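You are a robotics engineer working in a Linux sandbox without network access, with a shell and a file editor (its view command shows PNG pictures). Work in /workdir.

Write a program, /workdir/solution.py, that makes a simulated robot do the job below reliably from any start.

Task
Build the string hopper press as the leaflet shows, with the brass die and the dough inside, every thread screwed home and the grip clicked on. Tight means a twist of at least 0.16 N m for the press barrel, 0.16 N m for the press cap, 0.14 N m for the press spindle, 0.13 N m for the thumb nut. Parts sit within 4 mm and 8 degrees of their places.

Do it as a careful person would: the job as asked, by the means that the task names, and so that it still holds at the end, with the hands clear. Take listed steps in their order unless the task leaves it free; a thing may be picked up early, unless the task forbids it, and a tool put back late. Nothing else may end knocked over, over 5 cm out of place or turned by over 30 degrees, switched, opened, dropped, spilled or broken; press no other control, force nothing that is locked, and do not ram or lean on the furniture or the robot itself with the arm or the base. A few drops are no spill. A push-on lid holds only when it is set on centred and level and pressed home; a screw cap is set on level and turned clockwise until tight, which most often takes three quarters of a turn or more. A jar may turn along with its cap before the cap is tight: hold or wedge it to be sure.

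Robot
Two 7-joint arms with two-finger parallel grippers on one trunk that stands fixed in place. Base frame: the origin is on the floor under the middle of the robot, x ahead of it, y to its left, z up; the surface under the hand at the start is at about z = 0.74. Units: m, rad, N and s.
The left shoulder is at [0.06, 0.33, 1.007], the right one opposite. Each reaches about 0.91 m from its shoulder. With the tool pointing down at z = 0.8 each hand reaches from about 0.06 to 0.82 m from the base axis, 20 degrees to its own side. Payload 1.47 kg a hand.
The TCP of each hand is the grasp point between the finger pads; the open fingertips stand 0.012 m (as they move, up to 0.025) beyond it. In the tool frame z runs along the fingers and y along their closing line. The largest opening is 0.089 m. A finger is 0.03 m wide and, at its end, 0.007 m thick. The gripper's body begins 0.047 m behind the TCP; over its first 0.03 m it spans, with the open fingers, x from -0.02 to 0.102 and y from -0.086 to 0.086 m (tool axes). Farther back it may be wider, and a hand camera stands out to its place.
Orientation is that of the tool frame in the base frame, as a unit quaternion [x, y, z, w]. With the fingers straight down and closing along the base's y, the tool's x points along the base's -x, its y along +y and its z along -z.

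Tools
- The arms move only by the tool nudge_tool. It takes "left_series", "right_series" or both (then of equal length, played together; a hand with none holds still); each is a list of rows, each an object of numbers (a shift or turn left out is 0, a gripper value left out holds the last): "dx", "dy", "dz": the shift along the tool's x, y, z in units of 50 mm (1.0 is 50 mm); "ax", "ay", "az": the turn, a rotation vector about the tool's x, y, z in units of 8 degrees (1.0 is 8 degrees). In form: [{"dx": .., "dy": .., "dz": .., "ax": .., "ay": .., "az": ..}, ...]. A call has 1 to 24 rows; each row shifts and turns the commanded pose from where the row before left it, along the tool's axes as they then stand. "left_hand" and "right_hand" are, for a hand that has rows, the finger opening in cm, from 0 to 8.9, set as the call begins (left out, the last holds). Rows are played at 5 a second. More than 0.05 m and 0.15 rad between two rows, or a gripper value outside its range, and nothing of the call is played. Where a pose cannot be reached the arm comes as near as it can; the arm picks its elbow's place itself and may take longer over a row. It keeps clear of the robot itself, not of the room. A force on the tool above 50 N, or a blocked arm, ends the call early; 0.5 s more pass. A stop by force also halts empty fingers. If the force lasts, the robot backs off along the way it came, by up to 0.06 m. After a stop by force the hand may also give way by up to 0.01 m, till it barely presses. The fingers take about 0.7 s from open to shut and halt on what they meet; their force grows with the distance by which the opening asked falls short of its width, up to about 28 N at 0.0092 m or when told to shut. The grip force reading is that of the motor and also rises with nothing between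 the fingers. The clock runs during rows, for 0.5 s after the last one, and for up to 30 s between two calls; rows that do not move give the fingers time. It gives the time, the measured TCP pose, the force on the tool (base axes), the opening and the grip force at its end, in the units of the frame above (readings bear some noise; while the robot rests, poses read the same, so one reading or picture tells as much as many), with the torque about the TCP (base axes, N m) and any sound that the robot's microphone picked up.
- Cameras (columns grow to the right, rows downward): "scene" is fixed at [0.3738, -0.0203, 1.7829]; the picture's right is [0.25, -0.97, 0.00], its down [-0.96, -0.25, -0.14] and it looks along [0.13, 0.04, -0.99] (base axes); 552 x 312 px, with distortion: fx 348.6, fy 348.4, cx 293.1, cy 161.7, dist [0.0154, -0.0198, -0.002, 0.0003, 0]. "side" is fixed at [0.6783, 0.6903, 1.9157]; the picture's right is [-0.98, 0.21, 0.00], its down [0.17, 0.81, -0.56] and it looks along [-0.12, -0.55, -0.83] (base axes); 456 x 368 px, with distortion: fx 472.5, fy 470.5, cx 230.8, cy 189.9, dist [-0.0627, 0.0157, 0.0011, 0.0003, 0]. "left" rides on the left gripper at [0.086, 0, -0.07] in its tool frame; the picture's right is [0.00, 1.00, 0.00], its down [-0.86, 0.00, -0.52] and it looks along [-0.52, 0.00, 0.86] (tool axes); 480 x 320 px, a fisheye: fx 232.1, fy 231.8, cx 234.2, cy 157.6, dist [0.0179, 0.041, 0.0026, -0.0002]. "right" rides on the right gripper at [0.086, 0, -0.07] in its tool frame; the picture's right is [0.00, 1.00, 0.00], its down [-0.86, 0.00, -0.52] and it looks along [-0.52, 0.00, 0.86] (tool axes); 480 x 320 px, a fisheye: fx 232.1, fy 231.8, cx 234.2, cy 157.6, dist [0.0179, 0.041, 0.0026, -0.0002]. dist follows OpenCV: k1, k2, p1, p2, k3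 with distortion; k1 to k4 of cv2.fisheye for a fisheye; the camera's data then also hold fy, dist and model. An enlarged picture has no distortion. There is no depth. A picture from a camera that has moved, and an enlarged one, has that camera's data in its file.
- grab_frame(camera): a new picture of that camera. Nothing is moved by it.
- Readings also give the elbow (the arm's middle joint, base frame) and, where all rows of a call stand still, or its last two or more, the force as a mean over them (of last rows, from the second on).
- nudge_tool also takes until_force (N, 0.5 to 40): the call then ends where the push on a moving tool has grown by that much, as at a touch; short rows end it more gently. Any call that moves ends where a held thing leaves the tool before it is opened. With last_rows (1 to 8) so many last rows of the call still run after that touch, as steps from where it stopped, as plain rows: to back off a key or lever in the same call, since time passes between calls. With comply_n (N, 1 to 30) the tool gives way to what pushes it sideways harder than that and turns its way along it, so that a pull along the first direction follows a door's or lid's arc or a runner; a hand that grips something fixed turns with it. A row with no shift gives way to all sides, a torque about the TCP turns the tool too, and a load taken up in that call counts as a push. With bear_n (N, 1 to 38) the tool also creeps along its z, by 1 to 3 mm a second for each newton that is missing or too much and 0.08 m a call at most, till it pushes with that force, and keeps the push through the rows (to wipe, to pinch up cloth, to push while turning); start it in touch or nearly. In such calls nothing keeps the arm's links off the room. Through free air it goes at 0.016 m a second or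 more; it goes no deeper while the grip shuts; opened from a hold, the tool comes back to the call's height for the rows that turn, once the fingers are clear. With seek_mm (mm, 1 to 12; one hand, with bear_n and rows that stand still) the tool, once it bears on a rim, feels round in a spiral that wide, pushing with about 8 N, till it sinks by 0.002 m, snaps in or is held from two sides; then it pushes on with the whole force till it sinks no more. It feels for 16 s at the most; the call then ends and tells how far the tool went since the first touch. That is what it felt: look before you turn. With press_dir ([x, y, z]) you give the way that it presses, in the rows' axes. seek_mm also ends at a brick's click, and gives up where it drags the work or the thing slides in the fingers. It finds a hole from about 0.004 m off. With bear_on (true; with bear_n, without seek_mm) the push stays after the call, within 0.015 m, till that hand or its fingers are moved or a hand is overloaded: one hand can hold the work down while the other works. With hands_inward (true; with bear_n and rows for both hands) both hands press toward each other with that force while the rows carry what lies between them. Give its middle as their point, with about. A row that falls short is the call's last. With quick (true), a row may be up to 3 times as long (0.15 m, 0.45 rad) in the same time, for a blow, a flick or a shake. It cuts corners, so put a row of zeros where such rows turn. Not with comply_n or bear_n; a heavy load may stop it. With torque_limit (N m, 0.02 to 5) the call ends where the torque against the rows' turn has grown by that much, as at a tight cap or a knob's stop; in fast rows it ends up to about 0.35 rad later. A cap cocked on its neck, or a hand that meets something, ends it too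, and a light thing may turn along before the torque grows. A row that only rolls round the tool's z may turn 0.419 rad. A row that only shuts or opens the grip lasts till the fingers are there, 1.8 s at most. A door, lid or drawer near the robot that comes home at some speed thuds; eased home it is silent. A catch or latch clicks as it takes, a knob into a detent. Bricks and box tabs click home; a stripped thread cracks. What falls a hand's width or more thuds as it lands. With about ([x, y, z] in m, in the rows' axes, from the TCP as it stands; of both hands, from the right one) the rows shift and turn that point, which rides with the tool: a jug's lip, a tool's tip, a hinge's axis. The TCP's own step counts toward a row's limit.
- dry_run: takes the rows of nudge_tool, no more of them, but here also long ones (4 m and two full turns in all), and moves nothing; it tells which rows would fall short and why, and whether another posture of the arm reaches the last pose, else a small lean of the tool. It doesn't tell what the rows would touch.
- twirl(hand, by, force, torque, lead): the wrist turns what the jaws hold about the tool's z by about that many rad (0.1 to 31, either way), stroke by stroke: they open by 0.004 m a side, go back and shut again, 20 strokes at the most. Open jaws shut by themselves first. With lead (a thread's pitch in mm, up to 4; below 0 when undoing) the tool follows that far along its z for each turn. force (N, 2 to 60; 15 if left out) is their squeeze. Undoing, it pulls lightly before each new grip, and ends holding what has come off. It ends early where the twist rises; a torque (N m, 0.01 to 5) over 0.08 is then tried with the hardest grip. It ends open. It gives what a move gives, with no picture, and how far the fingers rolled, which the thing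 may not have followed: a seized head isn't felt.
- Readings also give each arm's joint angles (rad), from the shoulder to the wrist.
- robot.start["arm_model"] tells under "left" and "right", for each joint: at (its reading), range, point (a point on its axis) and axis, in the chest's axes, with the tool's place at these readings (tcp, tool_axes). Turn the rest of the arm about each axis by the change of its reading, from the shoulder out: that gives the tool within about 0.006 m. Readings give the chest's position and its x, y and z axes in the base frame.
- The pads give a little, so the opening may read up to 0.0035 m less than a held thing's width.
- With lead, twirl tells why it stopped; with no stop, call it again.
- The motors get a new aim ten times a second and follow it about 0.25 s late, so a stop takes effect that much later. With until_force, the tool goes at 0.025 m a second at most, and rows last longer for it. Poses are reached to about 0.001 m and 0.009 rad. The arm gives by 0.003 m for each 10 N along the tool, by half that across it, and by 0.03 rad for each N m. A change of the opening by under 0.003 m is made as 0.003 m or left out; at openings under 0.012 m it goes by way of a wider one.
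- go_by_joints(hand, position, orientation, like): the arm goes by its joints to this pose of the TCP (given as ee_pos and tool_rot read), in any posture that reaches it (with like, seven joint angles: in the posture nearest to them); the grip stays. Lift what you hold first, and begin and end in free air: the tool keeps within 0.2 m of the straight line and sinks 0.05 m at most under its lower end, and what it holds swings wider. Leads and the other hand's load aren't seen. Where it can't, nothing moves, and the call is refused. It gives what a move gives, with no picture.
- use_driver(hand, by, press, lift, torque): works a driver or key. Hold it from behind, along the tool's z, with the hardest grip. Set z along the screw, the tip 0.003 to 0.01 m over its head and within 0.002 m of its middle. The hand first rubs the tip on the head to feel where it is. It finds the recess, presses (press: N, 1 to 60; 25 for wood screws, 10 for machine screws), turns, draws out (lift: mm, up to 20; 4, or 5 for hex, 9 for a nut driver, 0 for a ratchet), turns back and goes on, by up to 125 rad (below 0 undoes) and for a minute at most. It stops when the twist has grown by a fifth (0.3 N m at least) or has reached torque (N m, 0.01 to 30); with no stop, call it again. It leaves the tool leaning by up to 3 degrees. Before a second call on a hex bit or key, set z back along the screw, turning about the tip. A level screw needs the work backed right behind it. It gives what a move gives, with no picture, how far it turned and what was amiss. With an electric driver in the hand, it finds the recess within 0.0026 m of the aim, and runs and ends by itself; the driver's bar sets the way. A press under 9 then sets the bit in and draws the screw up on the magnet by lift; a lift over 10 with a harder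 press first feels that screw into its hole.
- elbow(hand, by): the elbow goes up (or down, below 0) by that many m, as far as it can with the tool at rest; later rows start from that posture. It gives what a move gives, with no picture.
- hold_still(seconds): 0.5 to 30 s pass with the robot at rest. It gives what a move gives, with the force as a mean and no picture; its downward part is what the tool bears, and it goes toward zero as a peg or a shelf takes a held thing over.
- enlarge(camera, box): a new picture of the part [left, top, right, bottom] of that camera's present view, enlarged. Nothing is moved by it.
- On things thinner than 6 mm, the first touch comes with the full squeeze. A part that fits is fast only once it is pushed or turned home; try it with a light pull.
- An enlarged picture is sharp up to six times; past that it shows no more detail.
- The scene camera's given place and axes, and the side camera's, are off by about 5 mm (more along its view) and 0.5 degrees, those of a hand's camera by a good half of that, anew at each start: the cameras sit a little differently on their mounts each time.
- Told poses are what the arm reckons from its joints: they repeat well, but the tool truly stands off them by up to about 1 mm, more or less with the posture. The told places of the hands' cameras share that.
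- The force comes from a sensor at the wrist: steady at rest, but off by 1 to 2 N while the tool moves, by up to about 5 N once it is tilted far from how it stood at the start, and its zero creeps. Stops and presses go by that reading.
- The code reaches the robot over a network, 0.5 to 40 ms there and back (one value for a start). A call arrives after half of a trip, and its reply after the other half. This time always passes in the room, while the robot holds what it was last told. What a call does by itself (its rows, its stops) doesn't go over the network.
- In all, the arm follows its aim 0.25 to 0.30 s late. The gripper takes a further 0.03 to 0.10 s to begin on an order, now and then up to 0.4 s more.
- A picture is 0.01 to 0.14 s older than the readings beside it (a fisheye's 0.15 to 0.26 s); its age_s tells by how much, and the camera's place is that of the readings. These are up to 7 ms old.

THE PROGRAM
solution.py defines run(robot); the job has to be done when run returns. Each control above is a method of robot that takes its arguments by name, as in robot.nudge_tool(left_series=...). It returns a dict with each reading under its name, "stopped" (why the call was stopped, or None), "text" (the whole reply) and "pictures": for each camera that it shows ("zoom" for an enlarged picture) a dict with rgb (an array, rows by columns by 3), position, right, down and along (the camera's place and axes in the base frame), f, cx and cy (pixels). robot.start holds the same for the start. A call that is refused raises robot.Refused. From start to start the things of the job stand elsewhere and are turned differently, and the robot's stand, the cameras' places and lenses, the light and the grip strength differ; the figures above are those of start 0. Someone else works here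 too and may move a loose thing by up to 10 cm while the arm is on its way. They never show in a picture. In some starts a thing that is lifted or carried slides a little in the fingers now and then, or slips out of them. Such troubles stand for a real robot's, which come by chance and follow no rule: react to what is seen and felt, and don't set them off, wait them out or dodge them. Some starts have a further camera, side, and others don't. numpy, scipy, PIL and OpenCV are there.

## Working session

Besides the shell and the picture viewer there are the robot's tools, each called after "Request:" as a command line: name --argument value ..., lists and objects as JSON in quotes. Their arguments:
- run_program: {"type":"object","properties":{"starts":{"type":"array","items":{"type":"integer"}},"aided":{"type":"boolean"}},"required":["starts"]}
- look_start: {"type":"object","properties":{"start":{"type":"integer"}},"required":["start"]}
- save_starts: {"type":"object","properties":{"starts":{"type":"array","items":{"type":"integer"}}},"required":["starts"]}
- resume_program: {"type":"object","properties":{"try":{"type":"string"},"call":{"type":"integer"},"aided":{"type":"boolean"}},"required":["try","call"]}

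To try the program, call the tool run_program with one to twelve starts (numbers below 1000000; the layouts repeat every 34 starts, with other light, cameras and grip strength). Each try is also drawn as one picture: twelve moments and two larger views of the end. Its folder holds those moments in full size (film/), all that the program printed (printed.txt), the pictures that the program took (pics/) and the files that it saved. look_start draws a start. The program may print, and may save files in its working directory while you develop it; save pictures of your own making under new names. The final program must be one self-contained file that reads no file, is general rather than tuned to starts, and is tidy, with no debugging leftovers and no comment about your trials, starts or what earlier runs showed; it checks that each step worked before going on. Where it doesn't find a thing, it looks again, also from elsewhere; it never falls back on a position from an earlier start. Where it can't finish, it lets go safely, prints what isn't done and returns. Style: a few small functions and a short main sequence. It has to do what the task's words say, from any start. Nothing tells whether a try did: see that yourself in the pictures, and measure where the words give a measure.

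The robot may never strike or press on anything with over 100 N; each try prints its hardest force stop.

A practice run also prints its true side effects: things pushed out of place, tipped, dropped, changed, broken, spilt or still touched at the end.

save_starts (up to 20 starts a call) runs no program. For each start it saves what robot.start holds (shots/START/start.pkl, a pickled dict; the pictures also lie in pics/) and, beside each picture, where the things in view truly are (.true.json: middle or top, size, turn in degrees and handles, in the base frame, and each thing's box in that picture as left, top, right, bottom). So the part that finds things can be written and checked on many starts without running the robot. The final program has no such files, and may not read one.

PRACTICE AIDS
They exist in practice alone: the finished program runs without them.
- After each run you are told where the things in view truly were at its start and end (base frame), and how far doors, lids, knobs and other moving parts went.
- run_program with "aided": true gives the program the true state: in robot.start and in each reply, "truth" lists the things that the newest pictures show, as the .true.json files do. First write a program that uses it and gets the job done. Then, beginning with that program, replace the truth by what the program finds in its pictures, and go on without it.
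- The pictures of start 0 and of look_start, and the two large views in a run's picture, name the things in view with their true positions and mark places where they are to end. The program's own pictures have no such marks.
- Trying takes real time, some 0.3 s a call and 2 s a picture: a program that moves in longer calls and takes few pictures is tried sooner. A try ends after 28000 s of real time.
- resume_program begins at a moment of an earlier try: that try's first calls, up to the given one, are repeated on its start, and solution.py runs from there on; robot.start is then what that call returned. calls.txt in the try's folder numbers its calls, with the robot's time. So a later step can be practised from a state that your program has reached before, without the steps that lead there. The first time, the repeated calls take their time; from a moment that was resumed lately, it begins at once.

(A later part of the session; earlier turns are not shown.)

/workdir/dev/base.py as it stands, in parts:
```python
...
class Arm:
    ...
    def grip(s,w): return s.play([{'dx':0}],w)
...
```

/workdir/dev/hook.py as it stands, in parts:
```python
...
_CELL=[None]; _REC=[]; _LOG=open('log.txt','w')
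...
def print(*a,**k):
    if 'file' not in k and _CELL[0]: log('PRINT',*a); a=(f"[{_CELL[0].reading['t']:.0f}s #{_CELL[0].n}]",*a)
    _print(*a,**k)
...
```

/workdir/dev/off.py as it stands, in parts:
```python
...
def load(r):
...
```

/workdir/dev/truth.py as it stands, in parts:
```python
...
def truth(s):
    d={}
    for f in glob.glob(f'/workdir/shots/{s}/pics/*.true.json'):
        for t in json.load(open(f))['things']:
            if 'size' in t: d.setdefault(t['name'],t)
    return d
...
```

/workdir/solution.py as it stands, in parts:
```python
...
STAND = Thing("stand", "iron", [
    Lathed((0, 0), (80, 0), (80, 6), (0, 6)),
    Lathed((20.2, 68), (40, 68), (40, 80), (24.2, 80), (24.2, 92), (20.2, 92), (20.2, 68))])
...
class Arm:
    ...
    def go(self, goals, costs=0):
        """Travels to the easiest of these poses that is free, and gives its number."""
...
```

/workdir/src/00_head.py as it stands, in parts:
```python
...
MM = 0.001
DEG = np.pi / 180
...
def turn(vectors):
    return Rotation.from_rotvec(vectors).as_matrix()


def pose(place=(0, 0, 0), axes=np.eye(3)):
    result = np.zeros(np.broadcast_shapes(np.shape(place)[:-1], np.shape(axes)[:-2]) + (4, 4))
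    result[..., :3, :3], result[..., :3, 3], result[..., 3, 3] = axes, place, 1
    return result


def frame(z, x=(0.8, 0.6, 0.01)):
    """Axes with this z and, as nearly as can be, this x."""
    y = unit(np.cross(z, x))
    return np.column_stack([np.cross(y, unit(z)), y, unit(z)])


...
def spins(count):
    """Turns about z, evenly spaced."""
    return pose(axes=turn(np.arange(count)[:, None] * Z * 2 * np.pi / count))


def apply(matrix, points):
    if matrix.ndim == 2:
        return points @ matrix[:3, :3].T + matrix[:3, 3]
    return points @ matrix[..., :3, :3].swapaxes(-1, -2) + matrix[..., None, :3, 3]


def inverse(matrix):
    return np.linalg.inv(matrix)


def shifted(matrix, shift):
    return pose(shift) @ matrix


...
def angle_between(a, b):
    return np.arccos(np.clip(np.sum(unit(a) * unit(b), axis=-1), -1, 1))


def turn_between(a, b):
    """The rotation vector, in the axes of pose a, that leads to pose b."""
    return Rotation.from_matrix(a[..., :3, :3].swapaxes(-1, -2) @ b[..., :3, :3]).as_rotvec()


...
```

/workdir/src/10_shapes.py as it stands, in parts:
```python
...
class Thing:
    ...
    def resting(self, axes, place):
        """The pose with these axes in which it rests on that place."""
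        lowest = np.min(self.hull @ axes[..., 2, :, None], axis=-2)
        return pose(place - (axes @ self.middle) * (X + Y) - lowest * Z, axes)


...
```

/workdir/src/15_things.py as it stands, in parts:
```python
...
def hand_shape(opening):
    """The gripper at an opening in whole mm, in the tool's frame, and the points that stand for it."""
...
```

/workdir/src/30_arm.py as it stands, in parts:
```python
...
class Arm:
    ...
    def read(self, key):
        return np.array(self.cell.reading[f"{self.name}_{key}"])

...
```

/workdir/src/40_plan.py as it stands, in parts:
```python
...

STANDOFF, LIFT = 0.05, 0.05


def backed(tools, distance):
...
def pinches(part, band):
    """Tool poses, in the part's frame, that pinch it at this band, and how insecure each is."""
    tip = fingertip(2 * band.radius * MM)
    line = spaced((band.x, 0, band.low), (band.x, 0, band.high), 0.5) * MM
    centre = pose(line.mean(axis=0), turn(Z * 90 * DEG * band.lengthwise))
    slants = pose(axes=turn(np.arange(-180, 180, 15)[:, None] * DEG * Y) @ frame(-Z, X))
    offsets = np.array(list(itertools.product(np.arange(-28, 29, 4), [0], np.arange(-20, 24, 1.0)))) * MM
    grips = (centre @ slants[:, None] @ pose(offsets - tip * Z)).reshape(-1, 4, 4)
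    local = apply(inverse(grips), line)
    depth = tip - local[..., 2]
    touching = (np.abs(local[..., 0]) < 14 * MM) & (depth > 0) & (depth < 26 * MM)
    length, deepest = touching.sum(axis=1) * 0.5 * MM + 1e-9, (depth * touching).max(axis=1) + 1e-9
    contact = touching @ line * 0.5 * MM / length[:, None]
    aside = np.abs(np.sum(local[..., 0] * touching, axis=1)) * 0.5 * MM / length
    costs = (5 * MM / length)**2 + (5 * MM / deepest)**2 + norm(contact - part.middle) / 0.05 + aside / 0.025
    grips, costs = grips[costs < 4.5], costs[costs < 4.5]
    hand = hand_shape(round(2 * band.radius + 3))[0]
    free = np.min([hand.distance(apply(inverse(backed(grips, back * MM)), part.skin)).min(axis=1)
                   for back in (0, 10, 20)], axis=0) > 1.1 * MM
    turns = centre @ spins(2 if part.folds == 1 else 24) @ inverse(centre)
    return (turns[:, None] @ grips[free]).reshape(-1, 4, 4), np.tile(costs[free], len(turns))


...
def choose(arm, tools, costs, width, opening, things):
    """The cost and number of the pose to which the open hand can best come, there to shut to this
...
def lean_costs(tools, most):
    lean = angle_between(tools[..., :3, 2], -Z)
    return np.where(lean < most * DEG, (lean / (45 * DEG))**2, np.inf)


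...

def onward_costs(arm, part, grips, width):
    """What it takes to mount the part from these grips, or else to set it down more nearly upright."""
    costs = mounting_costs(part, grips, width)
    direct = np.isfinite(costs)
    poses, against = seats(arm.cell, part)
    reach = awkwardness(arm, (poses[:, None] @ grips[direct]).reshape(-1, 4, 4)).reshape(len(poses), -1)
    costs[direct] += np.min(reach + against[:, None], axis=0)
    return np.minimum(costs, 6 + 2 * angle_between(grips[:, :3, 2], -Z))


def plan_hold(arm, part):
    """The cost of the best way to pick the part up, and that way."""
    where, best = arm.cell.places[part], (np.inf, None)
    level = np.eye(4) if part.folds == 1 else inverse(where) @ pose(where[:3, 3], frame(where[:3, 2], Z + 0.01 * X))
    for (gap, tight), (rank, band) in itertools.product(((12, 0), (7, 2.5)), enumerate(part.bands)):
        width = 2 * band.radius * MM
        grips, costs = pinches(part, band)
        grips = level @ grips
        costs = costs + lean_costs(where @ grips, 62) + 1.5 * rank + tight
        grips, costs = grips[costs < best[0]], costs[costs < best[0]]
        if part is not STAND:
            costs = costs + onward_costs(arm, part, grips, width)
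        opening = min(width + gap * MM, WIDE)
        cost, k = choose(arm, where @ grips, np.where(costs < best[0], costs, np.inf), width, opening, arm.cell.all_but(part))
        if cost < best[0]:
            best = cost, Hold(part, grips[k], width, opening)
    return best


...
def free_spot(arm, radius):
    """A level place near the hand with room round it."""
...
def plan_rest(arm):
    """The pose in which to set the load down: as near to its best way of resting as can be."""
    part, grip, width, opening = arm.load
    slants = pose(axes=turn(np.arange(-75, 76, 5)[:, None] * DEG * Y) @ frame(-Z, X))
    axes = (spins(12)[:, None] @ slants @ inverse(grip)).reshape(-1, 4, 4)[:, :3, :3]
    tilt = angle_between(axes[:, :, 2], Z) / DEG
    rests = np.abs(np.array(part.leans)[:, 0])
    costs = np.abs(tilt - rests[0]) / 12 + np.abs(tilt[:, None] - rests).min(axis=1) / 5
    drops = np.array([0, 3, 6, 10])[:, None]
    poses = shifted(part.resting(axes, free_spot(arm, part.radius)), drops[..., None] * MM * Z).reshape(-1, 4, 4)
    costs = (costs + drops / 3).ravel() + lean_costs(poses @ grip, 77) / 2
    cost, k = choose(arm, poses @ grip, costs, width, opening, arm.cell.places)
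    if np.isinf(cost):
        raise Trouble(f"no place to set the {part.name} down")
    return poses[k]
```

```bash
cd /workdir && cat src/50_job.py; cat dev/hook.py dev/off.py dev/t_plan.py dev/build.sh
```

```text
# ---------------------------------------------------------------- looking

SURVEYS = ([(0.67, 0.28), (0.67, -0.28), (0.67, 0)], [(0.76, -0.13), (0.76, 0.13)],
           [(0.42, 0.3), (0.42, 0), (0.42, -0.3)], [(0.62, -0.55), (0.62, 0.55)])
SURE = {"brass": 0.55, "pale": 0.36, "red": 0.42, "iron": 0.6}


def overviews(cell, spots):
    """Pictures from high above these places on the table."""
    points = [np.array([*spot, BOARD_TOP]) for spot in spots]
    offsets = np.array([[0, 0, 0.45], [-0.08, 0, 0.44], [-0.16, 0, 0.42]])
    return [cell.arms_for(point - MM * Y)[0].look_from(point, 0.27, offsets, np.array([0, 2, 4])) for point in points]


def calibrate(arm):
    """Learns how the hand's camera sits, from pictures of the stand with the wrist turned five ways."""
    neck, views = apply(arm.cell.places[STAND], 0.092 * Z), []
    out = unit((neck - arm.shoulder) * (X + Y))
    for roll, height, back, least in ((-110, 0.06, 0, 0), (0, 0.06, 0, 0), (110, 0.06, 0, 0),
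                                      (0, 0.15, 0.05, 0), (0, 0.08, 0, 25)):
        leans = least + np.arange(0, 48, 12)
        axes = turn(np.cross(out, Z) * leans[:, None] * DEG) @ frame(-Z, turn(Z * roll * DEG) @ out)
        arm.go(pose(neck + height * Z - back * out, axes), leans / 10)
        arm.stay(opening=WIDE)
        views.append(arm.look(neck, 0.05))
    arm.lens.correction = np.eye(4)
    score, where = fit(STAND, arm.cell.places[STAND], views, 0.012, (20, 1, 0.05, 0.01), calibrate=True)
    if score < SURE["iron"]:
        raise Trouble("the stand is not where it was")
    move_press(arm.cell, where)


def move_press(cell, stand):
    shift = stand[:3, 3] - cell.places[STAND][:3, 3]
    cell.places.update({thing: shifted(cell.places[thing], shift) for thing in cell.mounted})


def find_loose_things(cell, views):
    """Finds all that is not yet on the press, from further viewpoints as long as something is missing."""
    loose = [thing for thing in (*PARTS, STAR_DIE) if thing not in cell.mounted]
    for thing in loose:
        cell.places.pop(thing, None)
    for spots in SURVEYS:
        missing = [thing for thing in loose if thing not in cell.places]
        if missing:
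            views = views if spots is SURVEYS[0] else overviews(cell, spots)
            cell.places.update(recognise(missing, views, cell.places))


def set_up(cell):
    """Finds everything, and has both cameras calibrated."""
    cell.places = {TABLE: pose(TABLE_TOP * Z)}
    views = overviews(cell, SURVEYS[0])
    cell.places[STAND] = cell.places[LEGS] = find_stand(views)
    cell.places.update(find_furniture(views))
    for arm in cell.arms[::-1]:
        calibrate(arm)
    cell.places[BOARD] = cell.places[SOCKET] = fit(BOARD, cell.places[BOARD], views, 0.01, (30, 0.01, 0.01, 10))[1]
    find_loose_things(cell, views)


def survey(cell):
    """Finds the press and the loose things anew."""
    views = overviews(cell, SURVEYS[0])
    stand = find_stand(views)
    if norm((stand - cell.places[STAND])[:2, 3]) > 5 * MM:
        move_press(cell, stand)
    find_loose_things(cell, views)


def close_views(arm, thing):
    """Two pictures of the thing from near by, each aslant to its axis."""
    where = arm.cell.places[thing]
    middle, upper = apply(where, thing.middle), apply(where, thing.skin)
    upper = upper[np.argsort(-upper[:, 2])[:len(upper) // 3:3]]
    tilts_, turns = np.meshgrid(np.array([25, 38, 50]) * DEG, np.arange(12) * 30 * DEG)
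    offsets = 0.23 * (heading(turns.ravel()) * np.sin(tilts_).reshape(-1, 1) + Z * np.cos(tilts_).reshape(-1, 1))
    rays = upper[:, None] + offsets[:, None, None] * np.geomspace(0.02, 0.8, 20)[:, None]
    hidden = np.mean(distance_to(arm.cell.all_but(thing), rays, MM).min(axis=2) < 0, axis=1)
    slant = np.arccos(np.abs(unit(offsets) @ where[:3, 2]))
    costs = np.abs(slant - 38 * DEG) / (25 * DEG) + 6 * hidden + 0.4 * arm.cell.chance.random(len(offsets))
    one = arm.look_from(middle, thing.radius + 0.02, offsets, costs)
    return [one, arm.look_from(middle, thing.radius + 0.02, offsets,
                               costs + 3 * (angle_between(offsets, one.eye - middle) < 45 * DEG))]


def inspect(arm, thing):
    """Measures the thing's pose from near by, and that of its loose neighbours."""
    cell, views = arm.cell, close_views(arm, thing)
    where = cell.places[thing]
    on_press = thing is STAND or where[2, 3] > BOARD_TOP + 0.08
    expected = [where, *(shifted(where, rise * MM * Z) for rise in (6, 13) if on_press and thing is not STAND)]
    score, _, where = max(candidates(thing, views, cell.places, 0 if on_press else 5, expected), key=first)
    if score < SURE[thing.stuff]:
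        raise Trouble(f"the {thing.name} is not where it was")
    if thing is DOUGH and where[:3, 2] @ (unit(arm.shoulder - where[:3, 3]) * (X + Y) / 2 + Z) < 0:
        where = flipped(thing, where)
    cell.places[thing] = where
    for other in (*PARTS, STAR_DIE):
        at = cell.places.get(other)
        if at is not None and other not in (thing, *cell.mounted) and norm((at - where)[:3, 3]) < 0.1 and not on_press:
            score, at = fit(other, at, views, 5 * MM, (3, 1, 3, 3))
            if score > SURE[other.stuff] + 0.15:
                cell.places[other] = at


def is_at(cell, part, height, within):
    """Whether the part was seen upright on the press at that height, within so many mm."""
    where = cell.places[part]
    off = where[:3, 3] - seat(cell, part, height)[:3, 3]
    tilt = angle_between(where[:3, 2], Z) / DEG
    return norm(off[:2]) < 3.5 * MM and abs(off[2]) < within * MM and tilt < (13 if part.radius < 0.02 or part is CRANK else 7)


def measure_load(arm):
    """Finds how the part sits in the fingers."""
    part, held = arm.load.part, arm.held
    views = [arm.look(apply(held, part.middle), part.radius + 0.012)]
    score, where = fit(part, held, views, 4 * MM, (2, 2, 5, 5))
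    if score < SURE[part.stuff] + 0.15:
        slid = [shifted(turned(held, arm.tool[:3, 1] * angle * DEG, arm.tool[:3, 3]), -drop * MM * Z)
                for angle in (-24, -12, 0, 12, 24) for drop in (0, 6)]
        better, there = max((fit(part, guess, views, 5 * MM, (3, 3, 5, 5)) for guess in slid), key=first)
        score, where = (better, there) if better > score + 0.08 else (score, where)
    if score < SURE[part.stuff] - 0.15:
        raise Trouble(f"the {part.name} is not in the fingers as it was")
    arm.load = arm.load._replace(grip=inverse(where) @ arm.tool)


def measure_press(arm, part):
    """Measures, from where the hand is, the part onto which this one goes."""
    cell, below = arm.cell, part.onto
    view = arm.look(seat(cell, part, part.sunk)[:3, 3], 0.045)
    score, where = fit(below, cell.places[below], [view], 4 * MM, (3, 0.3, 0.01, 1))
    if score < SURE[below.stuff] - 0.15:
        raise Trouble(f"the {below.name} is not where it was")
    cell.places[below] = where


# ---------------------------------------------------------------- handling

def come_to(arm, tool):
    """Travels to a pose that has been planned as free."""
    arm.other.park()
    joints, awkward = arm.solve(tool[None])
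    if np.isinf(awkward[0]):
        raise Trouble(f"out of the {arm.name} arm's reach")
    arm.travel(joints[0])


def approach(arm, hold):
    """Brings the open fingers round the part, after a last look at it."""
    part, places = hold.part, arm.cell.places
    arm.stay(opening=hold.opening)
    come_to(arm, backed(places[part] @ hold.grip, STANDOFF))
    arm.stay()
    view = arm.look(apply(places[part], part.middle), part.radius + 0.012)
    score, places[part] = fit(part, places[part], [view], 3 * MM, (2, 0.3, 0.5, 1))
    if score < SURE[part.stuff] - 0.15:
        raise Trouble(f"the {part.name} is not where it was")
    goal = places[part] @ hold.grip
    arm.line(backed(goal, STANDOFF - 0.01))
    if arm.line(goal, step=0.005, until_force=5) and norm((arm.tool - goal)[:3, 3]) > 2.5 * MM:
        raise Trouble(f"the fingers met something beside the {part.name}")


def grasp(arm, hold):
    """Takes hold of the part; the dough gently."""
    approach(arm, hold)
    soft = hold.part is DOUGH
    arm.stay(2, opening=hold.width - 4.6 * MM if soft else 0)
    if arm.read("grip_force") < 1 if soft else not -4.5 * MM < arm.opening - hold.width < 2.5 * MM:
        arm.stay(opening=hold.opening)
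        raise Trouble(f"the fingers missed the {hold.part.name}")
    arm.load = hold._replace(grip=inverse(arm.cell.places.pop(hold.part)) @ arm.tool)


def release(arm):
    """Lets go of the load and backs off."""
    hold, arm.cell.places[arm.load.part] = arm.load, arm.held
    arm.load = None
    arm.stay(2, opening=hold.opening)
    arm.line(backed(arm.tool, STANDOFF), step=0.015)


def pick(cell, part):
    """Lifts the part with the arm that can do so best, and gives that arm."""
    near, far = cell.arms_for(cell.places[part][:3, 3])
    far.park()
    arm, (cost, hold) = near, plan_hold(near, part)
    if cost > 14:
        near.park()
        inspect(far, part)
        arm, (cost, hold) = min((near, (cost, hold)), (far, plan_hold(far, part)), key=lambda way: way[1][0])
    if hold is None:
        raise Trouble(f"no way to take hold of the {part.name}")
    grasp(arm, hold)
    if part is not STAND:
        arm.line(shifted(arm.tool, LIFT * Z), step=0.012)
    return arm


def set_down(arm):
    """Puts the load on a free spot, turned as far toward upright as the wrist allows."""
    goal = plan_rest(arm) @ arm.load.grip
    come_to(arm, shifted(goal, LIFT * Z))
    arm.line(shifted(goal, 0.012 * Z), step=0.012)
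    arm.line(shifted(goal, -2 * MM * Z), step=0.004, until_force=3.5)
    release(arm)


def lower(arm, goal):
    """Lowers the load into its place, feeling round for it if it meets the rim. Tells whether it sank."""
    part = arm.load.part
    for _ in range(3):
        height = arm.held[2, 3] - goal[2, 3]
        arm.line(shifted(arm.tool, -(height + (part.sunk == part.seat) * 2 * MM) * Z), step=0.004, until_force=3.5)
        if arm.held[2, 3] - goal[2, 3] < 2.6 * MM:
            return True
        if part is DOUGH or not arm.stay(3, bear_n=8, seek_mm=4, press_dir=(-Z @ arm.tool[:3, :3]).tolist()):
            return False
    return arm.held[2, 3] - goal[2, 3] < 2.6 * MM


def set_on(arm, goal):
    """Sets the load on the press, near the goal. Beside the press, both are measured from the one camera."""
    cell, part = arm.cell, arm.load.part
    rise = (part.entry - part.sunk) * MM
    for twist in (0, 4, -4, 0):
        tool = goal @ arm.load.grip
        aside = -(tool[:3, :3] @ [0.86, 0, 0.52]) * (X + Y)
        arm.go(shifted(tool, np.array([0.05, 0.03, 0.05, 0])[:, None] * aside + (rise + np.array([0.025, 0.025, 0.05, 0.05]))[:, None] * Z),
               np.arange(4))
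        arm.stay()
        measure_load(arm)
        measure_press(arm, part)
        poses = seats(cell, part)[0]
        goal = poses[(poses[:, :3, 0] @ arm.held[:3, 0]).argmax()]
        goal = pose(goal[:3, 3], goal[:3, :3] @ turn(Z * twist * DEG) if part is CRANK else frame(Z, arm.held[:3, 0]))
        for height in (rise + 0.02, rise + 6 * MM, rise + 4 * MM):
            arm.line(shifted(goal @ arm.load.grip, height * Z), step=0.012)
        if lower(arm, goal):
            release(arm)
            cell.places[part] = shifted(goal, (part.seat - part.sunk) * MM * Z)
            return
        arm.line(shifted(arm.tool, (rise + 0.02) * Z), step=0.012)
    raise Trouble(f"the {part.name} does not go on")


def bring_near(cell):
    """Slides the stand, which is too heavy to lift, as far as it takes to work on it from above."""
    stand = cell.places[STAND][:3, 3]
    shifts = np.array(list(itertools.product(np.arange(-0.15, 0.05, 0.005), np.arange(-0.15, 0.15, 0.005), [0])))
    beyond = np.max([norm((stand + shifts - arm.shoulder) * (X + Y)) - reach
                     for arm, reach in zip(cell.arms, (0.67, 0.635))], axis=0)
    paths = stand + shifts[:, None] * np.linspace(0, 1, 16)[:, None] + 5 * MM * Z
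    room = distance_to(cell.all_but(TABLE, BOARD, STAND, LEGS), paths, 0.1)
    overhang = BOARD.distance(apply(inverse(cell.places[BOARD]), stand + shifts)[:, None] * (X + Y) + circle(0.065, 0, 0.03))
    free = (room.min(axis=1) >= min(0.088, room[0, 0] - MM)) & (overhang.max(axis=1) < MM)
    shift = shifts[np.argmin(np.where(free, 8 * np.maximum(beyond, 0), 9) + norm(shifts))]
    if norm(shift) > 0.02 and cell.mounted == [STAND, LEGS]:
        arm = pick(cell, STAND)
        try:
            arm.line(shifted(arm.tool, shift), step=0.008)
        finally:
            cell.places[LEGS] = pose([*arm.held[:2, 3], stand[2]])
            release(arm)
            cell.places[STAND] = cell.places[LEGS]
        inspect(arm, STAND)
        cell.places[LEGS] = cell.places[STAND]


def from_above(cell, part, grip, width):
    """The arm and the hold, turned about the part's axis, with which the part is best reached from above."""
    grips, opening = spins(24) @ grip, min(width + 0.012, WIDE)
    for arm in sorted(cell.arms, key=lambda arm: norm(arm.tool[:3, 3] - cell.places[part][:3, 3])):
        arm.other.park()
        tools = cell.places[part] @ grips
        cost, k = choose(arm, tools, np.abs(arm.solve(tools)[0][:, 6]) / 2, width, opening, cell.all_but(part))
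        if np.isfinite(cost):
            return arm, Hold(part, grips[k], width, opening)
    raise Trouble(f"the {part.name} is out of reach")


def screw(cell, part):
    """Turns the part till it is tight. Gives the arm that did so."""
    band = part.bands[0]
    height = max(band.low + 1.5, band.high - 22) * MM + fingertip(2 * band.radius * MM)
    arm, hold = from_above(cell, part, pose(height * Z, frame(-Z, X)), 2 * band.radius * MM)
    approach(arm, hold)
    start = arm.tool
    for _ in range(4):
        text = cell.call("twirl", hand=arm.name, by=20, force=20, torque=part.twist, lead=part.pitch)["text"]
        if "stopped" in text:
            break
    cell.places[part] = shifted(cell.places[part], (arm.tool - start)[2, 3] * Z)
    arm.line(backed(arm.tool, STANDOFF), step=0.015)
    if "rose to the torque" not in text:
        raise Trouble(f"the {part.name} does not get tight")
    return arm


def click(cell, part):
    """Presses the part down with shut fingers till it is heard to snap. Gives the arm that did so."""
    arm, hold = from_above(cell, part, pose((part.hull[:, 2].max() + 0.008 + fingertip(0)) * Z, frame(-Z, X)), 0)
    above = cell.places[part] @ hold.grip
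    arm.stay(opening=0)
    come_to(arm, backed(above, STANDOFF))
    arm.line(above, step=0.012)
    for force in (14, 24, 36):
        if "snap" not in cell.heard:
            arm.line(shifted(above, -0.03 * Z), step=0.002, until_force=force)
            arm.line(above, step=0.005)
    arm.line(backed(above, STANDOFF), step=0.015)
    if "snap" not in cell.heard:
        raise Trouble(f"the {part.name} does not click")
    return arm


# ---------------------------------------------------------------- the job

def place(cell, part):
    """Gets the part from wherever it lies to its seat on the press."""
    if part not in cell.places:
        cell.places[part] = seat(cell, part, part.seat)
    arm = cell.arms_for(cell.places[part][:3, 3])[0]
    for _ in range(6):
        inspect(arm, part)
        if is_at(cell, part, (part.seat + part.home) / 2, 3 + (part.seat - part.home) / 2):
            return
        arm = pick(cell, part)
        goal = plan_seat(arm)
        set_down(arm) if goal is None else set_on(arm, goal)
    raise Trouble(f"the {part.name} does not stay in place")


def mount(cell, part):
    """Does one step of the leaflet and checks it."""
    bring_near(cell)
    if part is GRIP:
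        inspect(cell.arms[1], CRANK)
    place(cell, part)
    if part.pitch or part is GRIP:
        cell.places[part] = pose(cell.places[part][:3, 3], frame(Z, cell.places[part][:3, 0]))
        inspect((screw if part.pitch else click)(cell, part), part)
        if not is_at(cell, part, part.home, 2.5):
            raise Trouble(f"the {part.name} is not home")
    if part is not CRANK:
        cell.places[part] = pose(cell.places[part][:3, 3], frame(Z, cell.places[part][:3, 0]))
    cell.mounted.append(part)


def clear_hands(cell):
    """Sets down what the hands hold and parks them."""
    for arm in cell.arms:
        if np.abs(arm.joints - PARKED).max() > 0.3:
            if arm.load and arm.opening > arm.load.width - 6 * MM:
                arm.line(shifted(arm.tool, 0.03 * Z), step=0.012)
                set_down(arm)
            elif arm.tool[2, 3] < 1.05:
                arm.load = None
                arm.line(backed(arm.tool, 0.04), step=0.015)
            arm.load = None
            arm.park()


def persist(cell, step, *arguments):
    """Does a step; after a mishap, clears the hands, looks round and does it again."""
    for attempt in range(6):
        try:
            if attempt:
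                clear_hands(cell)
                if step is not set_up:
                    survey(cell)
            return step(cell, *arguments)
        except (Trouble, cell.robot.Refused) as trouble:
            print(f"Trouble: {trouble}")
    raise Trouble("too many mishaps")


def run(robot):
    cell = Cell(robot)
    try:
        persist(cell, set_up)
        for part in PARTS:
            persist(cell, mount, part)
    except Trouble:
        print("Not done:", ", ".join(part.name for part in PARTS if part not in cell.mounted))
    persist(cell, clear_hands)


# ---- dev hooks
import pickle, time, traceback, os
np.set_printoptions(precision=1, suppress=True, linewidth=200)
_CELL=[None]; _REC=[]; _LOG=open('log.txt','w')
def log(*a):
    print(f"[{_CELL[0].reading['t']:.0f}s #{_CELL[0].n}]",*a,file=_LOG,flush=True)
_print=print
def print(*a,**k):
    if 'file' not in k and _CELL[0]: log('PRINT',*a); a=(f"[{_CELL[0].reading['t']:.0f}s #{_CELL[0].n}]",*a)
    _print(*a,**k)
_ci=Cell.__init__
def _init(s,r): s.n=0; s.truth={}; _CELL[0]=s; _ci(s,r)
Cell.__init__=_init
_cc=Cell.call
def _call(s,c,**a):
    s.n+=1
    try: r=_cc(s,c,**a)
    except s.robot.Refused as e: log('refused',c,str(e)[:150]); raise
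    for t in r.get('truth',[]): s.truth[t['name']]=t
    if r.get('stopped'): log('  stop',c,r['stopped'][:110])
    x=[l for l in r['text'].splitlines() if 'heard' in l or (c=='twirl' and ('rolled' in l or 'stopped' in l))]
    if x: log('  ',x)
    if c=='enlarge': s.last=r['pictures']['zoom']['rgb']
    return r
Cell.call=_call
_look=Arm.look; _RGB={}
def _l(s,*a):
    v=_look(s,*a); _RGB[id(v.colours)]=(s.cell.last,s.cell.n,v.colours); return v
Arm.look=_l
def _d(w): return f"{w[:3,3]*1000} tilt {angle_between(w[:3,2],Z)/DEG:.1f} yaw {np.arctan2(w[1,0],w[0,0])/DEG:.0f}"
def _keep(tag,thing,guess,where,score,views):
    _REC.append(dict(tag=tag,n=_CELL[0].n,thing=thing.name,guess=guess,where=where,score=score,
      places={t.name:w for t,w in views[0].places.items()},
      views=[dict(jpg=cv2.imencode('.png',_RGB[id(v.colours)][0])[1],corr=v.lens.correction,board=v.lens.board_colour,told=v.told,focus=v.focus,centre=v.centre,tool=v.hand[1],opening=round(2000*v.hand[0].solids[0].high[1]*-1)) for v in views]))
_fit=fit; _depth=[0]
def fit(thing,where,views,*a,**k):
    s,w=_fit(thing,where,views,*a,**k); who=traceback.extract_stack(limit=2)[0].name
    if who in ('approach','measure_load','measure_press','calibrate'):
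        log(f'  fit {who} {thing.name} {s:.2f} moved',(apply(w,thing.middle)-apply(where,thing.middle))*1000,'turned',where[:3,:3]@turn_between(where,w)/DEG); _keep(who,thing,where,w,s,views)
    return s,w
_cand=candidates
def candidates(thing,views,places,count,expected=()):
    c=_cand(thing,views,places,count,expected)
    if len(expected):
        b=max(c,key=first); log('  seen',thing.name,[round(float(x[0]),2) for x in c],_d(b[2]),'moved',(apply(b[2],thing.middle)-apply(expected[0],thing.middle))*1000); _keep('inspect',thing,expected[0],b[2],b[0],views)
    return c
def _wrap(name,show=None):
    f=globals()[name]
    def g(*a,**k):
        t=time.process_time(); 
        if not show: log(name,*[x.name for x in a if hasattr(x,'name')])
        r=f(*a,**k)
        if show: log(name,*[x.name for x in a if hasattr(x,'name')],show(r,*a),f'cpu {time.process_time()-t:.0f}')
        return r
    globals()[name]=g
def _h(r,arm,part):
    if r[1] is None: return 'none'
    g=r[1].grip; t=arm.cell.places[part]@g
    return f"cost {r[0]:.1f} w {r[1].width*1000:.0f}/{r[1].opening*1000:.0f} lean {angle_between(t[:3,2],-Z)/DEG:.0f} slant {angle_between(g[:3,2],-Z)/DEG:.0f} tip {apply(g,fingertip(r[1].width)*Z)*1000}"
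for n in ('mount','set_down','set_on','screw','click','survey','clear_hands'): _wrap(n)
_wrap('plan_hold',_h); _wrap('plan_rest',lambda r,a:_d(r)); _wrap('plan_seat',lambda r,a:None if r is None else _d(r))
_wrap('lower',lambda r,a,g:f"{r} off {(a.held-g)[:3,3]*1000} force {a.read('contact_force')}")
_wrap('grasp',lambda r,a,h:f"w {a.opening*1000:.1f} f {a.read('grip_force')}")
_wrap('recognise',lambda r,*a:{t.name:np.round(apply(w,t.middle)*1000).tolist() for t,w in r.items()})
_run=run
def run(robot):
    try: _run(robot)
    finally:
        pickle.dump(_REC,open('rec.pkl','wb')); log('end',[t.name for t in _CELL[0].mounted][2:])
import json,glob,sys,time,pickle
from PIL import Image
for f in sorted(glob.glob('/workdir/src/[0-9]*.py')): exec(compile(open(f).read(),f,'exec'))
sys.path.insert(0,'/workdir/dev'); from truth import truth
np.set_printoptions(precision=4,suppress=True,linewidth=200)
class FakeRobot:
    class Refused(Exception): pass
    def __init__(s,n): s.start=pickle.load(open(f'/workdir/shots/{n}/start.pkl','rb'))
def grid(ims,cols,out='/workdir/dev/m.png'):
    h=max(i.shape[0] for i in ims); w=max(i.shape[1] for i in ims); rows=(len(ims)+cols-1)//cols
    M=np.zeros((rows*h,cols*w,3),np.uint8)
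    for k,i in enumerate(ims): M[k//cols*h:k//cols*h+i.shape[0],k%cols*w:k%cols*w+i.shape[1]]=i
    Image.fromarray(M).save(out)

NAMES={'brass die':DIE,'press barrel':BARREL,'rice dough roll':DOUGH,'press piston':PISTON,'press cap':CAP,'press spindle':SPINDLE,'press crank':CRANK,'thumb nut':NUT,'crank grip':GRIP,'steel star die':STAR_DIE}
RUNS=sorted(glob.glob('/workdir/runs/02[34]_start*'))
def load(r):
    d=pickle.load(open(r+'/data.pkl','rb')); lenses={'left':Lens(),'right':Lens()}; V=[]; PL={}
    for s in d['shots']:
        v=View(colours(s['rgb']),lenses[s['arm']],s['camera'],s['focus'],s['centre'],(hand_shape(round(s['opening']/MM))[0],s['tool']),PL)
        v.tag,v.arm,v.rgb=s['tag'],s['arm'],s['rgb']; V.append(v)
    T=d['truth']; S=np.array([*T['press stand']['centre'][:2],BOARD_TOP])
    for v in V[:2]:
        p=v.at_height(np.stack(np.meshgrid(np.arange(480),np.arange(480)),-1),BOARD_TOP)
        ring=(abs(norm(p-S)-0.125)<0.02)&(v.silhouette(*v.hand)==0)
        v.lens.board_colour=np.median(v.colours[ring],axis=0)
    return V,T,S,lenses
def overlay(v,items,zoom=1,crop=None):
    im=cv2.resize(v.rgb,None,fx=zoom,fy=zoom,interpolation=cv2.INTER_CUBIC)
    for thing,where in items:
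        p,*_=thing.edges(apply(inverse(where),v.eye),thing.radius/22); w=apply(where,p); w=w[v.shows(w,{**v.blockers,thing:where})] if len(w) else w
        for x,y in (v.project(w)+0.5)*zoom-0.5: cv2.circle(im,(int(x*16),int(y*16)),12,(0,255,255),-1,cv2.LINE_AA,4)
    if crop:
        thing,where=items[0]; c=apply(where,thing.middle); px=v.project(c)*zoom; h=thing.radius*v.scale(c)*zoom*1.15
        im=cv2.resize(cv2.getRectSubPix(im,(int(2*h),int(2*h)),tuple(map(float,px))),(crop,crop),interpolation=cv2.INTER_AREA)
    return im
def fitted(r,name):
    ALL=pickle.load(open('/workdir/dev/fits.pkl','rb')); V,T,S,lenses=load([x for x in RUNS if x.endswith(r)][0]); w,C=ALL[r,name]
    for a in C: lenses[a].correction=C[a]
    return w,[v for v in V if v.tag==name]

def prepared(r):
    V,T,S,lenses=load(r); P=V[0].places; P[STAND]=P[LEGS]=find_stand(V[:3]); P.update(find_furniture(V[:3]))
    for arm in lenses: _,P[STAND]=fit(STAND,P[STAND],[v for v in V if v.tag=='calib' and v.arm==arm],12*MM,(20,1,0.05,0.01),True)
    P[BOARD]=P[SOCKET]=fit(BOARD,P[BOARD],V[:3],0.01,(30,.01,.01,10))[1]
    return V,T,P,lenses
import sys; sys.path.insert(0,'/workdir/dev')
from off import *
np.set_printoptions(precision=0)
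ALL=pickle.load(open('dev/fits.pkl','rb'))
for r in [x for x in RUNS if x[-2:] in sys.argv[1:]]:
    V,T,P,lenses=prepared(r); cell=Cell(FakeRobot(int(r[-2:])%34)); cell.places=P
    for a in cell.arms:
        cell.reading[a.name+'_joint angles']=PARKED; t=a.forward(PARKED[None])[0][0]; cell.reading[a.name+'_ee_pos']=t[:3,3]; cell.reading[a.name+'_tool_rot']=Rotation.from_matrix(t[:3,:3]).as_quat()
    for part in PARTS: P[part]=ALL[r[-2:],part.name][0]
    P[STAR_DIE]=pose([*T['steel star die']['centre'][:2],BOARD_TOP])
    print('--',r[-2:],[ (k.name,k.solids[0].low*1000,k.solids[0].high*1000) for k in P if k.name=='napkin'])
    for part in (STAND,*PARTS):
        arm=cell.arms_for(P[part][:3,3])[0]; t=time.time()
        if part is DOUGH and P[part][:3, 2] @ (unit(arm.shoulder - P[part][:3, 3]) * (X + Y) / 2 + Z) < 0: P[part]=flipped(part,P[part])
        cost,h=plan_hold(arm,part); s=f"{part.name[-5:]:6}{arm.name[0]} t{angle_between(P[part][:3,2],Z)/DEG:.0f} "
        if h:
            g=h.grip; w=P[part]@g
            s+=f"cost {cost:.1f} w {h.width*1000:.0f}/{h.opening*1000:.0f} lean {angle_between(w[:3,2],-Z)/DEG:.0f} slant {angle_between(g[:3,2],-Z)/DEG:.0f} tip {apply(g,fingertip(h.width)*Z)*1000} {time.time()-t:.0f}s"
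            if part is not STAND:
                P.pop(part); arm.load=h; t=time.time(); q=plan_seat(arm)
                s+=' seat' if q is not None else f' REST {angle_between(plan_rest(arm)[:3,2],Z)/DEG:.0f}'; arm.load=None
        print(s,flush=True)
        if part is STAND: P[STAND]=P[LEGS]=pose([min(P[STAND][0,3],max(0.6,P[BOARD][0,3]-0.085)),P[STAND][1,3]/2-0.01,0.75])
        else: P[part]=seats(cell,part)[0][2 if part is CRANK else 0]@pose((part.home-part.sunk)*MM*Z)
#!/bin/sh
# usage: build.sh [extra dev files...]
cd /workdir; cat src/[0-9]*.py "$@" > solution.py; python -m py_compile solution.py
```

```bash
cd /workdir && python - <<'EOF'
import re
p='src/40_plan.py'; s=open(p).read()
s=s.replace('''STANDOFF, LIFT = 0.05, 0.05
''','''STANDOFF, LIFT = 0.05, 0.05
SLANTS = pose(axes=turn(np.arange(-75, 76, 5)[:, None] * DEG * Y) @ frame(-Z, X))
''')
s=s.replace('''    """Tool poses, in the part's frame, that pinch it at this band, and how insecure each is."""''',
'''    """Tool poses, in the part's frame, that pinch it at this band; how insecure each is; and the cost
    of setting the part down from it."""''')
s=s.replace('''    return (turns[:, None] @ grips[free]).reshape(-1, 4, 4), np.tile(costs[free], len(turns))
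''','''    resting = resting_costs(part, grips[free], 2 * band.radius * MM)[0].min(axis=1)
    return (turns[:, None] @ grips[free]).reshape(-1, 4, 4), *np.tile([costs[free], resting], len(turns))


def resting_costs(part, grips, width):
    """For each grip and each of the tool's slants: the cost of setting the part down so, which is
    least for its best way of resting, and the height from which it has to be let go."""
    _, points, margins = hand_shape(round(width / MM))
    ups = SLANTS[:, 2, :3]
    underside = (apply(inverse(grips), part.skin) @ ups.T).min(axis=1)
    drops = np.maximum(underside - (points @ ups.T - margins[:, None]).min(axis=0) + 2.5 * MM, 0)
    tilt, rests = np.arccos(np.clip(grips[:, 2, :3] @ ups.T, -1, 1)) / DEG, np.abs(np.array(part.leans)[:, 0])
    costs = np.abs(tilt - rests[0]) / 18 + np.abs(tilt[..., None] - rests).min(axis=-1) / 8
    return costs + drops / (3 * MM) + lean_costs(SLANTS, 77) / 2, drops
''')
s=s.replace('''def onward_costs(arm, part, grips, width):
    """What it takes to mount the part from these grips, or else to set it down more nearly upright."""''','''def onward_costs(arm, part, grips, width):
    """What it takes to carry the part to the press and set it on, from each of these grips."""''')
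s=s.replace('''    return np.minimum(costs, 6 + 2 * angle_between(grips[:, :3, 2], -Z))
''','''    return costs
''')
s=s.replace('''        grips, costs = pinches(part, band)
''','''        grips, costs, resting = pinches(part, band)
''')
s=s.replace('''        grips, costs = grips[costs < best[0]], costs[costs < best[0]]
        if part is not STAND:
            costs = costs + onward_costs(arm, part, grips, width)
''','''        grips, costs, resting = (values[costs < best[0]] for values in (grips, costs, resting))
        if part is not STAND:
            costs = costs + np.minimum(onward_costs(arm, part, grips, width), 6 + resting)
''')
a=s.index('    slants = pose(axes=turn(np.arange(-75, 76, 5)[:, None] * DEG * Y) @ frame(-Z, X))\n    axes')
b=s.index('    cost, k = choose(arm, poses @ grip, costs, width, opening, arm.cell.places)\n    if np.isinf')
s=s[:a]+'''    costs, drops = (np.tile(values[0], 12) for values in resting_costs(part, grip[None], width))
    axes = (spins(12)[:, None] @ SLANTS @ inverse(grip)).reshape(-1, 4, 4)[:, :3, :3]
    poses = shifted(part.resting(axes, free_spot(arm, part.radius)), drops[:, None] * Z)
'''+s[b:]
open(p,'w').write(s)
EOF
export OMP_NUM_THREADS=1 OPENBLAS_NUM_THREADS=1; (timeout 550 python dev/t_plan.py 41 35 39 > /tmp/a.txt 2>&1 & timeout 550 python dev/t_plan.py 42 44 50 > /tmp/b.txt 2>&1; wait); cat /tmp/a.txt /tmp/b.txt
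```

```text
-- 41 [('napkin', array([ 535., -575.,    0.]), array([ 705., -445.,   45.]))]
stand l t0 cost 1.7 w 49/61 lean 0 slant 0 tip [ 0.  0. 81.] 2s
s die l t0 cost 1.4 w 48/60 lean 0 slant 0 tip [-0.  0.  7.] 4s seat
arrel l t0 cost 0.5 w 49/61 lean 0 slant 0 tip [ 0.  0. 32.] 11s seat
dough l t0 cost 0.6 w 40/52 lean 0 slant 0 tip [ 0.  0. 22.] 5s seat
iston l t0 cost 0.9 w 14/26 lean 0 slant 0 tip [ 0. -0. 10.] 3s seat
cap   r t0 cost 0.7 w 24/36 lean 0 slant 0 tip [ 0.  0. 18.] 5s seat
indle r t73 cost 3.4 w 24/36 lean 28 slant 45 tip [-0.  4. 33.] 3s seat
crank l t17 cost 3.7 w 21/33 lean 15 slant 15 tip [-4.  0.  7.] 2s seat
b nut r t178 cost 15.7 w 22/34 lean 14 slant 165 tip [-2.  7. 11.] 3s REST 100
grip  r t87 cost 4.1 w 22/34 lean 12 slant 75 tip [ 0. -5. 16.] 3s seat
-- 35 [('napkin', array([ 575., -565.,    0.]), array([ 635., -495.,   45.]))]
stand l t0 cost 1.6 w 49/61 lean 0 slant 0 tip [-0. -0. 81.] 1s
s die l t23 cost 1.7 w 48/60 lean 23 slant 0 tip [-0.  0.  7.] 1s seat
arrel l t94 cost 3.0 w 49/61 lean 34 slant 60 tip [-0. -8. 33.] 2s seat
dough l t0 cost 0.6 w 40/52 lean 0 slant 0 tip [-0. -0. 22.] 2s seat
iston l t0 cost 0.9 w 14/26 lean 0 slant 0 tip [ 0. -0. 10.] 1s seat
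cap   r t0 cost 0.7 w 24/36 lean 0 slant 0 tip [ 0.  0. 18.] 1s seat
indle r t80 cost 3.2 w 24/36 lean 35 slant 45 tip [-0.  1. 36.] 1s seat
crank r t0 cost 2.2 w 21/33 lean 0 slant 0 tip [0. 0. 4.] 0s seat
b nut r t3 cost 1.6 w 22/34 lean 3 slant 0 tip [0. 0. 4.] 2s seat
grip  r t87 cost 4.1 w 22/34 lean 12 slant 75 tip [ 0. -4. 16.] 1s seat
-- 39 [('napkin', array([ 575., -565.,    0.]), array([ 635., -505.,   45.]))]
stand r t0 cost 1.5 w 49/61 lean 0 slant 0 tip [ 0.  0. 81.] 1s
s die l t0 cost 1.4 w 48/60 lean 0 slant 0 tip [-0. -0.  7.] 1s seat
arrel l t94 cost 2.8 w 49/61 lean 34 slant 60 tip [-0. -9. 37.] 1s seat
dough l t0 cost 0.6 w 40/52 lean 0 slant 0 tip [-0. -0. 22.] 2s seat
iston l t0 cost 0.9 w 14/26 lean 0 slant 0 tip [ 0. -0. 10.] 0s seat
cap   r t0 cost 0.7 w 24/36 lean 0 slant 0 tip [-0.  0. 18.] 1s seat
indle r t81 cost 12.0 w 11/23 lean 6 slant 75 tip [-0. -0. -9.] 3s REST 80
crank r t29 cost 4.0 w 21/33 lean 35 slant 15 tip [-12.   0.   8.] 0s seat
b nut r t4 cost 1.5 w 22/34 lean 4 slant 0 tip [ 0. -0.  3.] 1s seat
grip  r t88 cost 4.0 w 22/34 lean 43 slant 45 tip [ 0. -3. 15.] 1s seat
-- 42 [('napkin', array([ 635., -565.,    0.]), array([ 685., -505.,   45.]))]
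stand l t0 cost 1.8 w 49/61 lean 0 slant 0 tip [ 0.  0. 82.] 2s
s die l t0 cost 1.5 w 48/60 lean 0 slant 0 tip [ 0. -0.  7.] 4s seat
arrel l t94 cost 11.0 w 49/61 lean 15 slant 90 tip [-2. -9. 39.] 9s REST 15
dough l t0 cost 0.6 w 40/52 lean 0 slant 0 tip [-0.  0. 22.] 6s seat
iston l t0 cost 0.9 w 14/26 lean 0 slant 0 tip [ 0. -0. 10.] 3s seat
cap   r t0 cost 0.7 w 24/36 lean 0 slant 0 tip [ 0.  0. 18.] 5s seat
indle r t80 cost 6.2 w 24/36 lean 15 slant 75 tip [-0. -1. 37.] 3s seat
crank r t43 cost 11.2 w 78/88 lean 3 slant 45 tip [ 29. -11.  10.] 2s REST 25
b nut r t2 cost 2.2 w 22/34 lean 2 slant 0 tip [0. 0. 5.] 3s seat
grip  r t88 cost 4.5 w 22/34 lean 13 slant 75 tip [-0. -3. 17.] 3s seat
-- 44 [('napkin', array([ 555., -575.,    0.]), array([ 705., -425.,   45.]))]
stand l t0 cost 1.7 w 49/61 lean 0 slant 0 tip [-0.  0. 81.] 1s
s die l t30 cost 3.4 w 48/60 lean 18 slant 15 tip [-9. -8. 11.] 1s seat
arrel l t0 cost 0.5 w 49/61 lean 0 slant 0 tip [ 0.  0. 32.] 4s seat
dough l t90 cost 3.6 w 40/52 lean 30 slant 60 tip [-1.  7. 36.] 1s seat
iston l t0 cost 0.9 w 14/26 lean 0 slant 0 tip [-0. -0. 10.] 1s seat
cap   r t0 cost 1.2 w 24/36 lean 15 slant 15 tip [ 1.  1. 22.] 1s seat
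indle r t81 cost 8.8 w 24/36 lean 16 slant 75 tip [-1. -3. 45.] 2s REST 80
crank r t0 cost 2.0 w 21/33 lean 0 slant 0 tip [0. 0. 4.] 0s seat
b nut r t2 cost 1.6 w 22/34 lean 2 slant 0 tip [-0. -0.  4.] 2s seat
grip  r t88 cost 4.4 w 22/34 lean 28 slant 60 tip [-0. -1. 17.] 1s seat
-- 50 [('napkin', array([ 585., -585.,    0.]), array([ 625., -545.,   45.]))]
stand r t0 cost 1.7 w 49/61 lean 0 slant 0 tip [-0.  0. 81.] 1s
s die l t0 cost 1.4 w 48/60 lean 0 slant 0 tip [0. 0. 7.] 1s seat
arrel l t94 cost 3.7 w 49/61 lean 24 slant 75 tip [ 2. -8. 41.] 2s seat
dough l t0 cost 0.6 w 40/52 lean 0 slant 0 tip [-0.  0. 22.] 3s seat
iston l t0 cost 0.9 w 14/26 lean 0 slant 0 tip [-0. -0. 10.] 1s seat
cap   r t0 cost 0.7 w 24/36 lean 0 slant 0 tip [ 0. -0. 18.] 1s seat
indle r t80 cost 8.7 w 24/36 lean 29 slant 105 tip [ 1. -3. 55.] 2s REST 80
crank r t0 cost 1.9 w 21/33 lean 0 slant 0 tip [0. 0. 4.] 0s seat
b nut r t91 cost 13.1 w 22/34 lean 46 slant 45 tip [ 0.  5. -6.] 1s REST 35
grip  r t88 cost 4.1 w 22/34 lean 13 slant 75 tip [-0. -4. 16.] 1s seat
```

```bash
cd /workdir && python - <<'EOF'
p='dev/hook.py'; s=open(p).read()
s=s.replace('''def _keep(''','''_TN={'brass die':'brass die','barrel':'press barrel','dough':'rice dough roll','piston':'press piston','cap':'press cap','spindle':'press spindle','crank':'press crank','thumb nut':'thumb nut','grip':'crank grip','stand':'press stand'}
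def _err(thing,w):
    t=_CELL[0].truth.get(_TN.get(thing.name))
    if not t or 'centre' not in t: return ''
    return f"ERR {(apply(w,thing.middle)-np.array(t['centre']))*1000}"
def _keep(''',1)
s=s.replace("turn_between(where,w)/DEG); _keep","turn_between(where,w)/DEG,_err(thing,w)); _keep")
s=s.replace("apply(expected[0],thing.middle))*1000); _keep","apply(expected[0],thing.middle))*1000,_err(thing,b[2])); _keep")
s=s.replace("score=score,\n","score=score,truth=_CELL[0].truth.get(_TN.get(thing.name)),\n")
open(p,'w').write(s)
EOF
python -c "
import json;d=json.load(open('/workdir/shots/3/pics/000_scene.true.json'));print(json.dumps(d)[:1500])"; sh dev/build.sh dev/hook.py
```

```text
{"time_s": 0.0, "things": [{"name": "press stand", "centre": [0.66, 0.011, 0.796], "size": [0.16, 0.16, 0.092], "yaw": 93.0, "tilt": 0, "foot_top_z": [0.75, 0.842], "box": [265, 98, 317, 150]}, {"name": "brass die", "centre": [0.492, 0.155, 0.757], "size": [0.048, 0.048, 0.014], "yaw": -168.0, "tilt": 0, "foot_top_z": [0.75, 0.764], "box": [223, 159, 240, 175]}, {"name": "rice dough roll", "centre": [0.678, 0.265, 0.772], "size": [0.04, 0.04, 0.044], "yaw": 102.0, "tilt": 0, "foot_top_z": [0.75, 0.794], "box": [202, 91, 218, 107]}, {"name": "press piston", "centre": [0.613, 0.138, 0.76], "size": [0.041, 0.041, 0.02], "yaw": 89.0, "tilt": 0, "foot_top_z": [0.75, 0.77], "box": [240, 123, 253, 137]}, {"name": "press crank", "centre": [0.5, -0.176, 0.762], "size": [0.078, 0.021, 0.024], "yaw": 150.0, "tilt": 0, "foot_top_z": [0.75, 0.774], "box": [331, 177, 352, 199]}, {"name": "press barrel", "centre": [0.703, 0.137, 0.792], "size": [0.058, 0.058, 0.085], "yaw": 89.0, "tilt": 0, "foot_top_z": [0.75, 0.835], "box": [241, 84, 263, 112]}, {"name": "press cap", "centre": [0.594, -0.155, 0.767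], "size": [0.058, 0.058, 0.034], "yaw": 43.0, "tilt": 0, "foot_top_z": [0.75, 0.784], "box": [331, 146, 351, 166]}, {"name": "press spindle", "centre": [0.674, -0.199, 0.762], "size": [0.025, 0.025, 0.076], "yaw": 96.0, "tilt": 80, "foot_top_z": [0.743, 0.781], "box": [347, 129, 372, 138]}, {"name": "thumb nut", "centre": [0.598, -0.248, 0.759], "size": [0.022, 0.021, 0.018], "yaw": -142.0, "ti
```

Request:
run_program --starts '[3]' --aided true

```text
start 3: the program ran to its end; ended at 1178 s after 569 calls; force stops 0; side effects: none; picture: runs/025_start3/film.png
truly, at the start (base frame, m): press stand middle [0.66, 0.011, 0.796], turned 93.0 degrees; brass die middle [0.492, 0.155, 0.757], turned -168.0 degrees; rice dough roll middle [0.678, 0.265, 0.772], turned 102.0 degrees; press piston middle [0.613, 0.138, 0.76], turned 89.0 degrees; press crank middle [0.5, -0.176, 0.762], turned 150.0 degrees; press barrel middle [0.703, 0.137, 0.792], turned 89.0 degrees; press cap middle [0.594, -0.155, 0.767], turned 43.0 degrees; press spindle middle [0.674, -0.199, 0.762], turned 96.0 degrees; thumb nut middle [0.598, -0.248, 0.759], turned -142.0 degrees; crank grip middle [0.553, -0.283, 0.761], turned 147.0 degrees; steel star die middle [0.529, 0.235, 0.757], turned 89.0 degrees; beech board middle [0.616, -0.002, 0.757], turned -91.0 degrees
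truly, at the end (base frame, m): press stand middle [0.62, -0.011, 0.796], turned 97.0 degrees; brass die middle [0.621, -0.011, 0.843], turned -139.0 degrees; rice dough roll middle [0.621, -0.013, 0.872], turned 134.0 degrees; press piston middle [0.62, -0.011, 0.904], turned 90.0 degrees; press crank middle [0.595, -0.024, 0.979], turned -154.0 degrees; press barrel middle [0.62, -0.011, 0.873], turned -149.0 degrees; press cap middle [0.62, -0.011, 0.92], turned -97.0 degrees; press spindle middle [0.62, -0.011, 0.953], turned 117.0 degrees; thumb nut middle [0.62, -0.011, 0.988], turned 93.0 degrees; crank grip middle [0.553, -0.281, 0.761], turned 64.0 degrees
[907s #372] Trouble: the thumb nut is not where it was
[991s #428] Trouble: the thumb nut is not where it was
[1031s #462] Trouble: the thumb nut is not where it was
[1078s #497] Trouble: the thumb nut is not where it was
[1125s #532] Trouble: the thumb nut is not where it was
[1173s #567] Trouble: the thumb nut is not where it was
[1173s #567] Not done: thumb nut, grip
```

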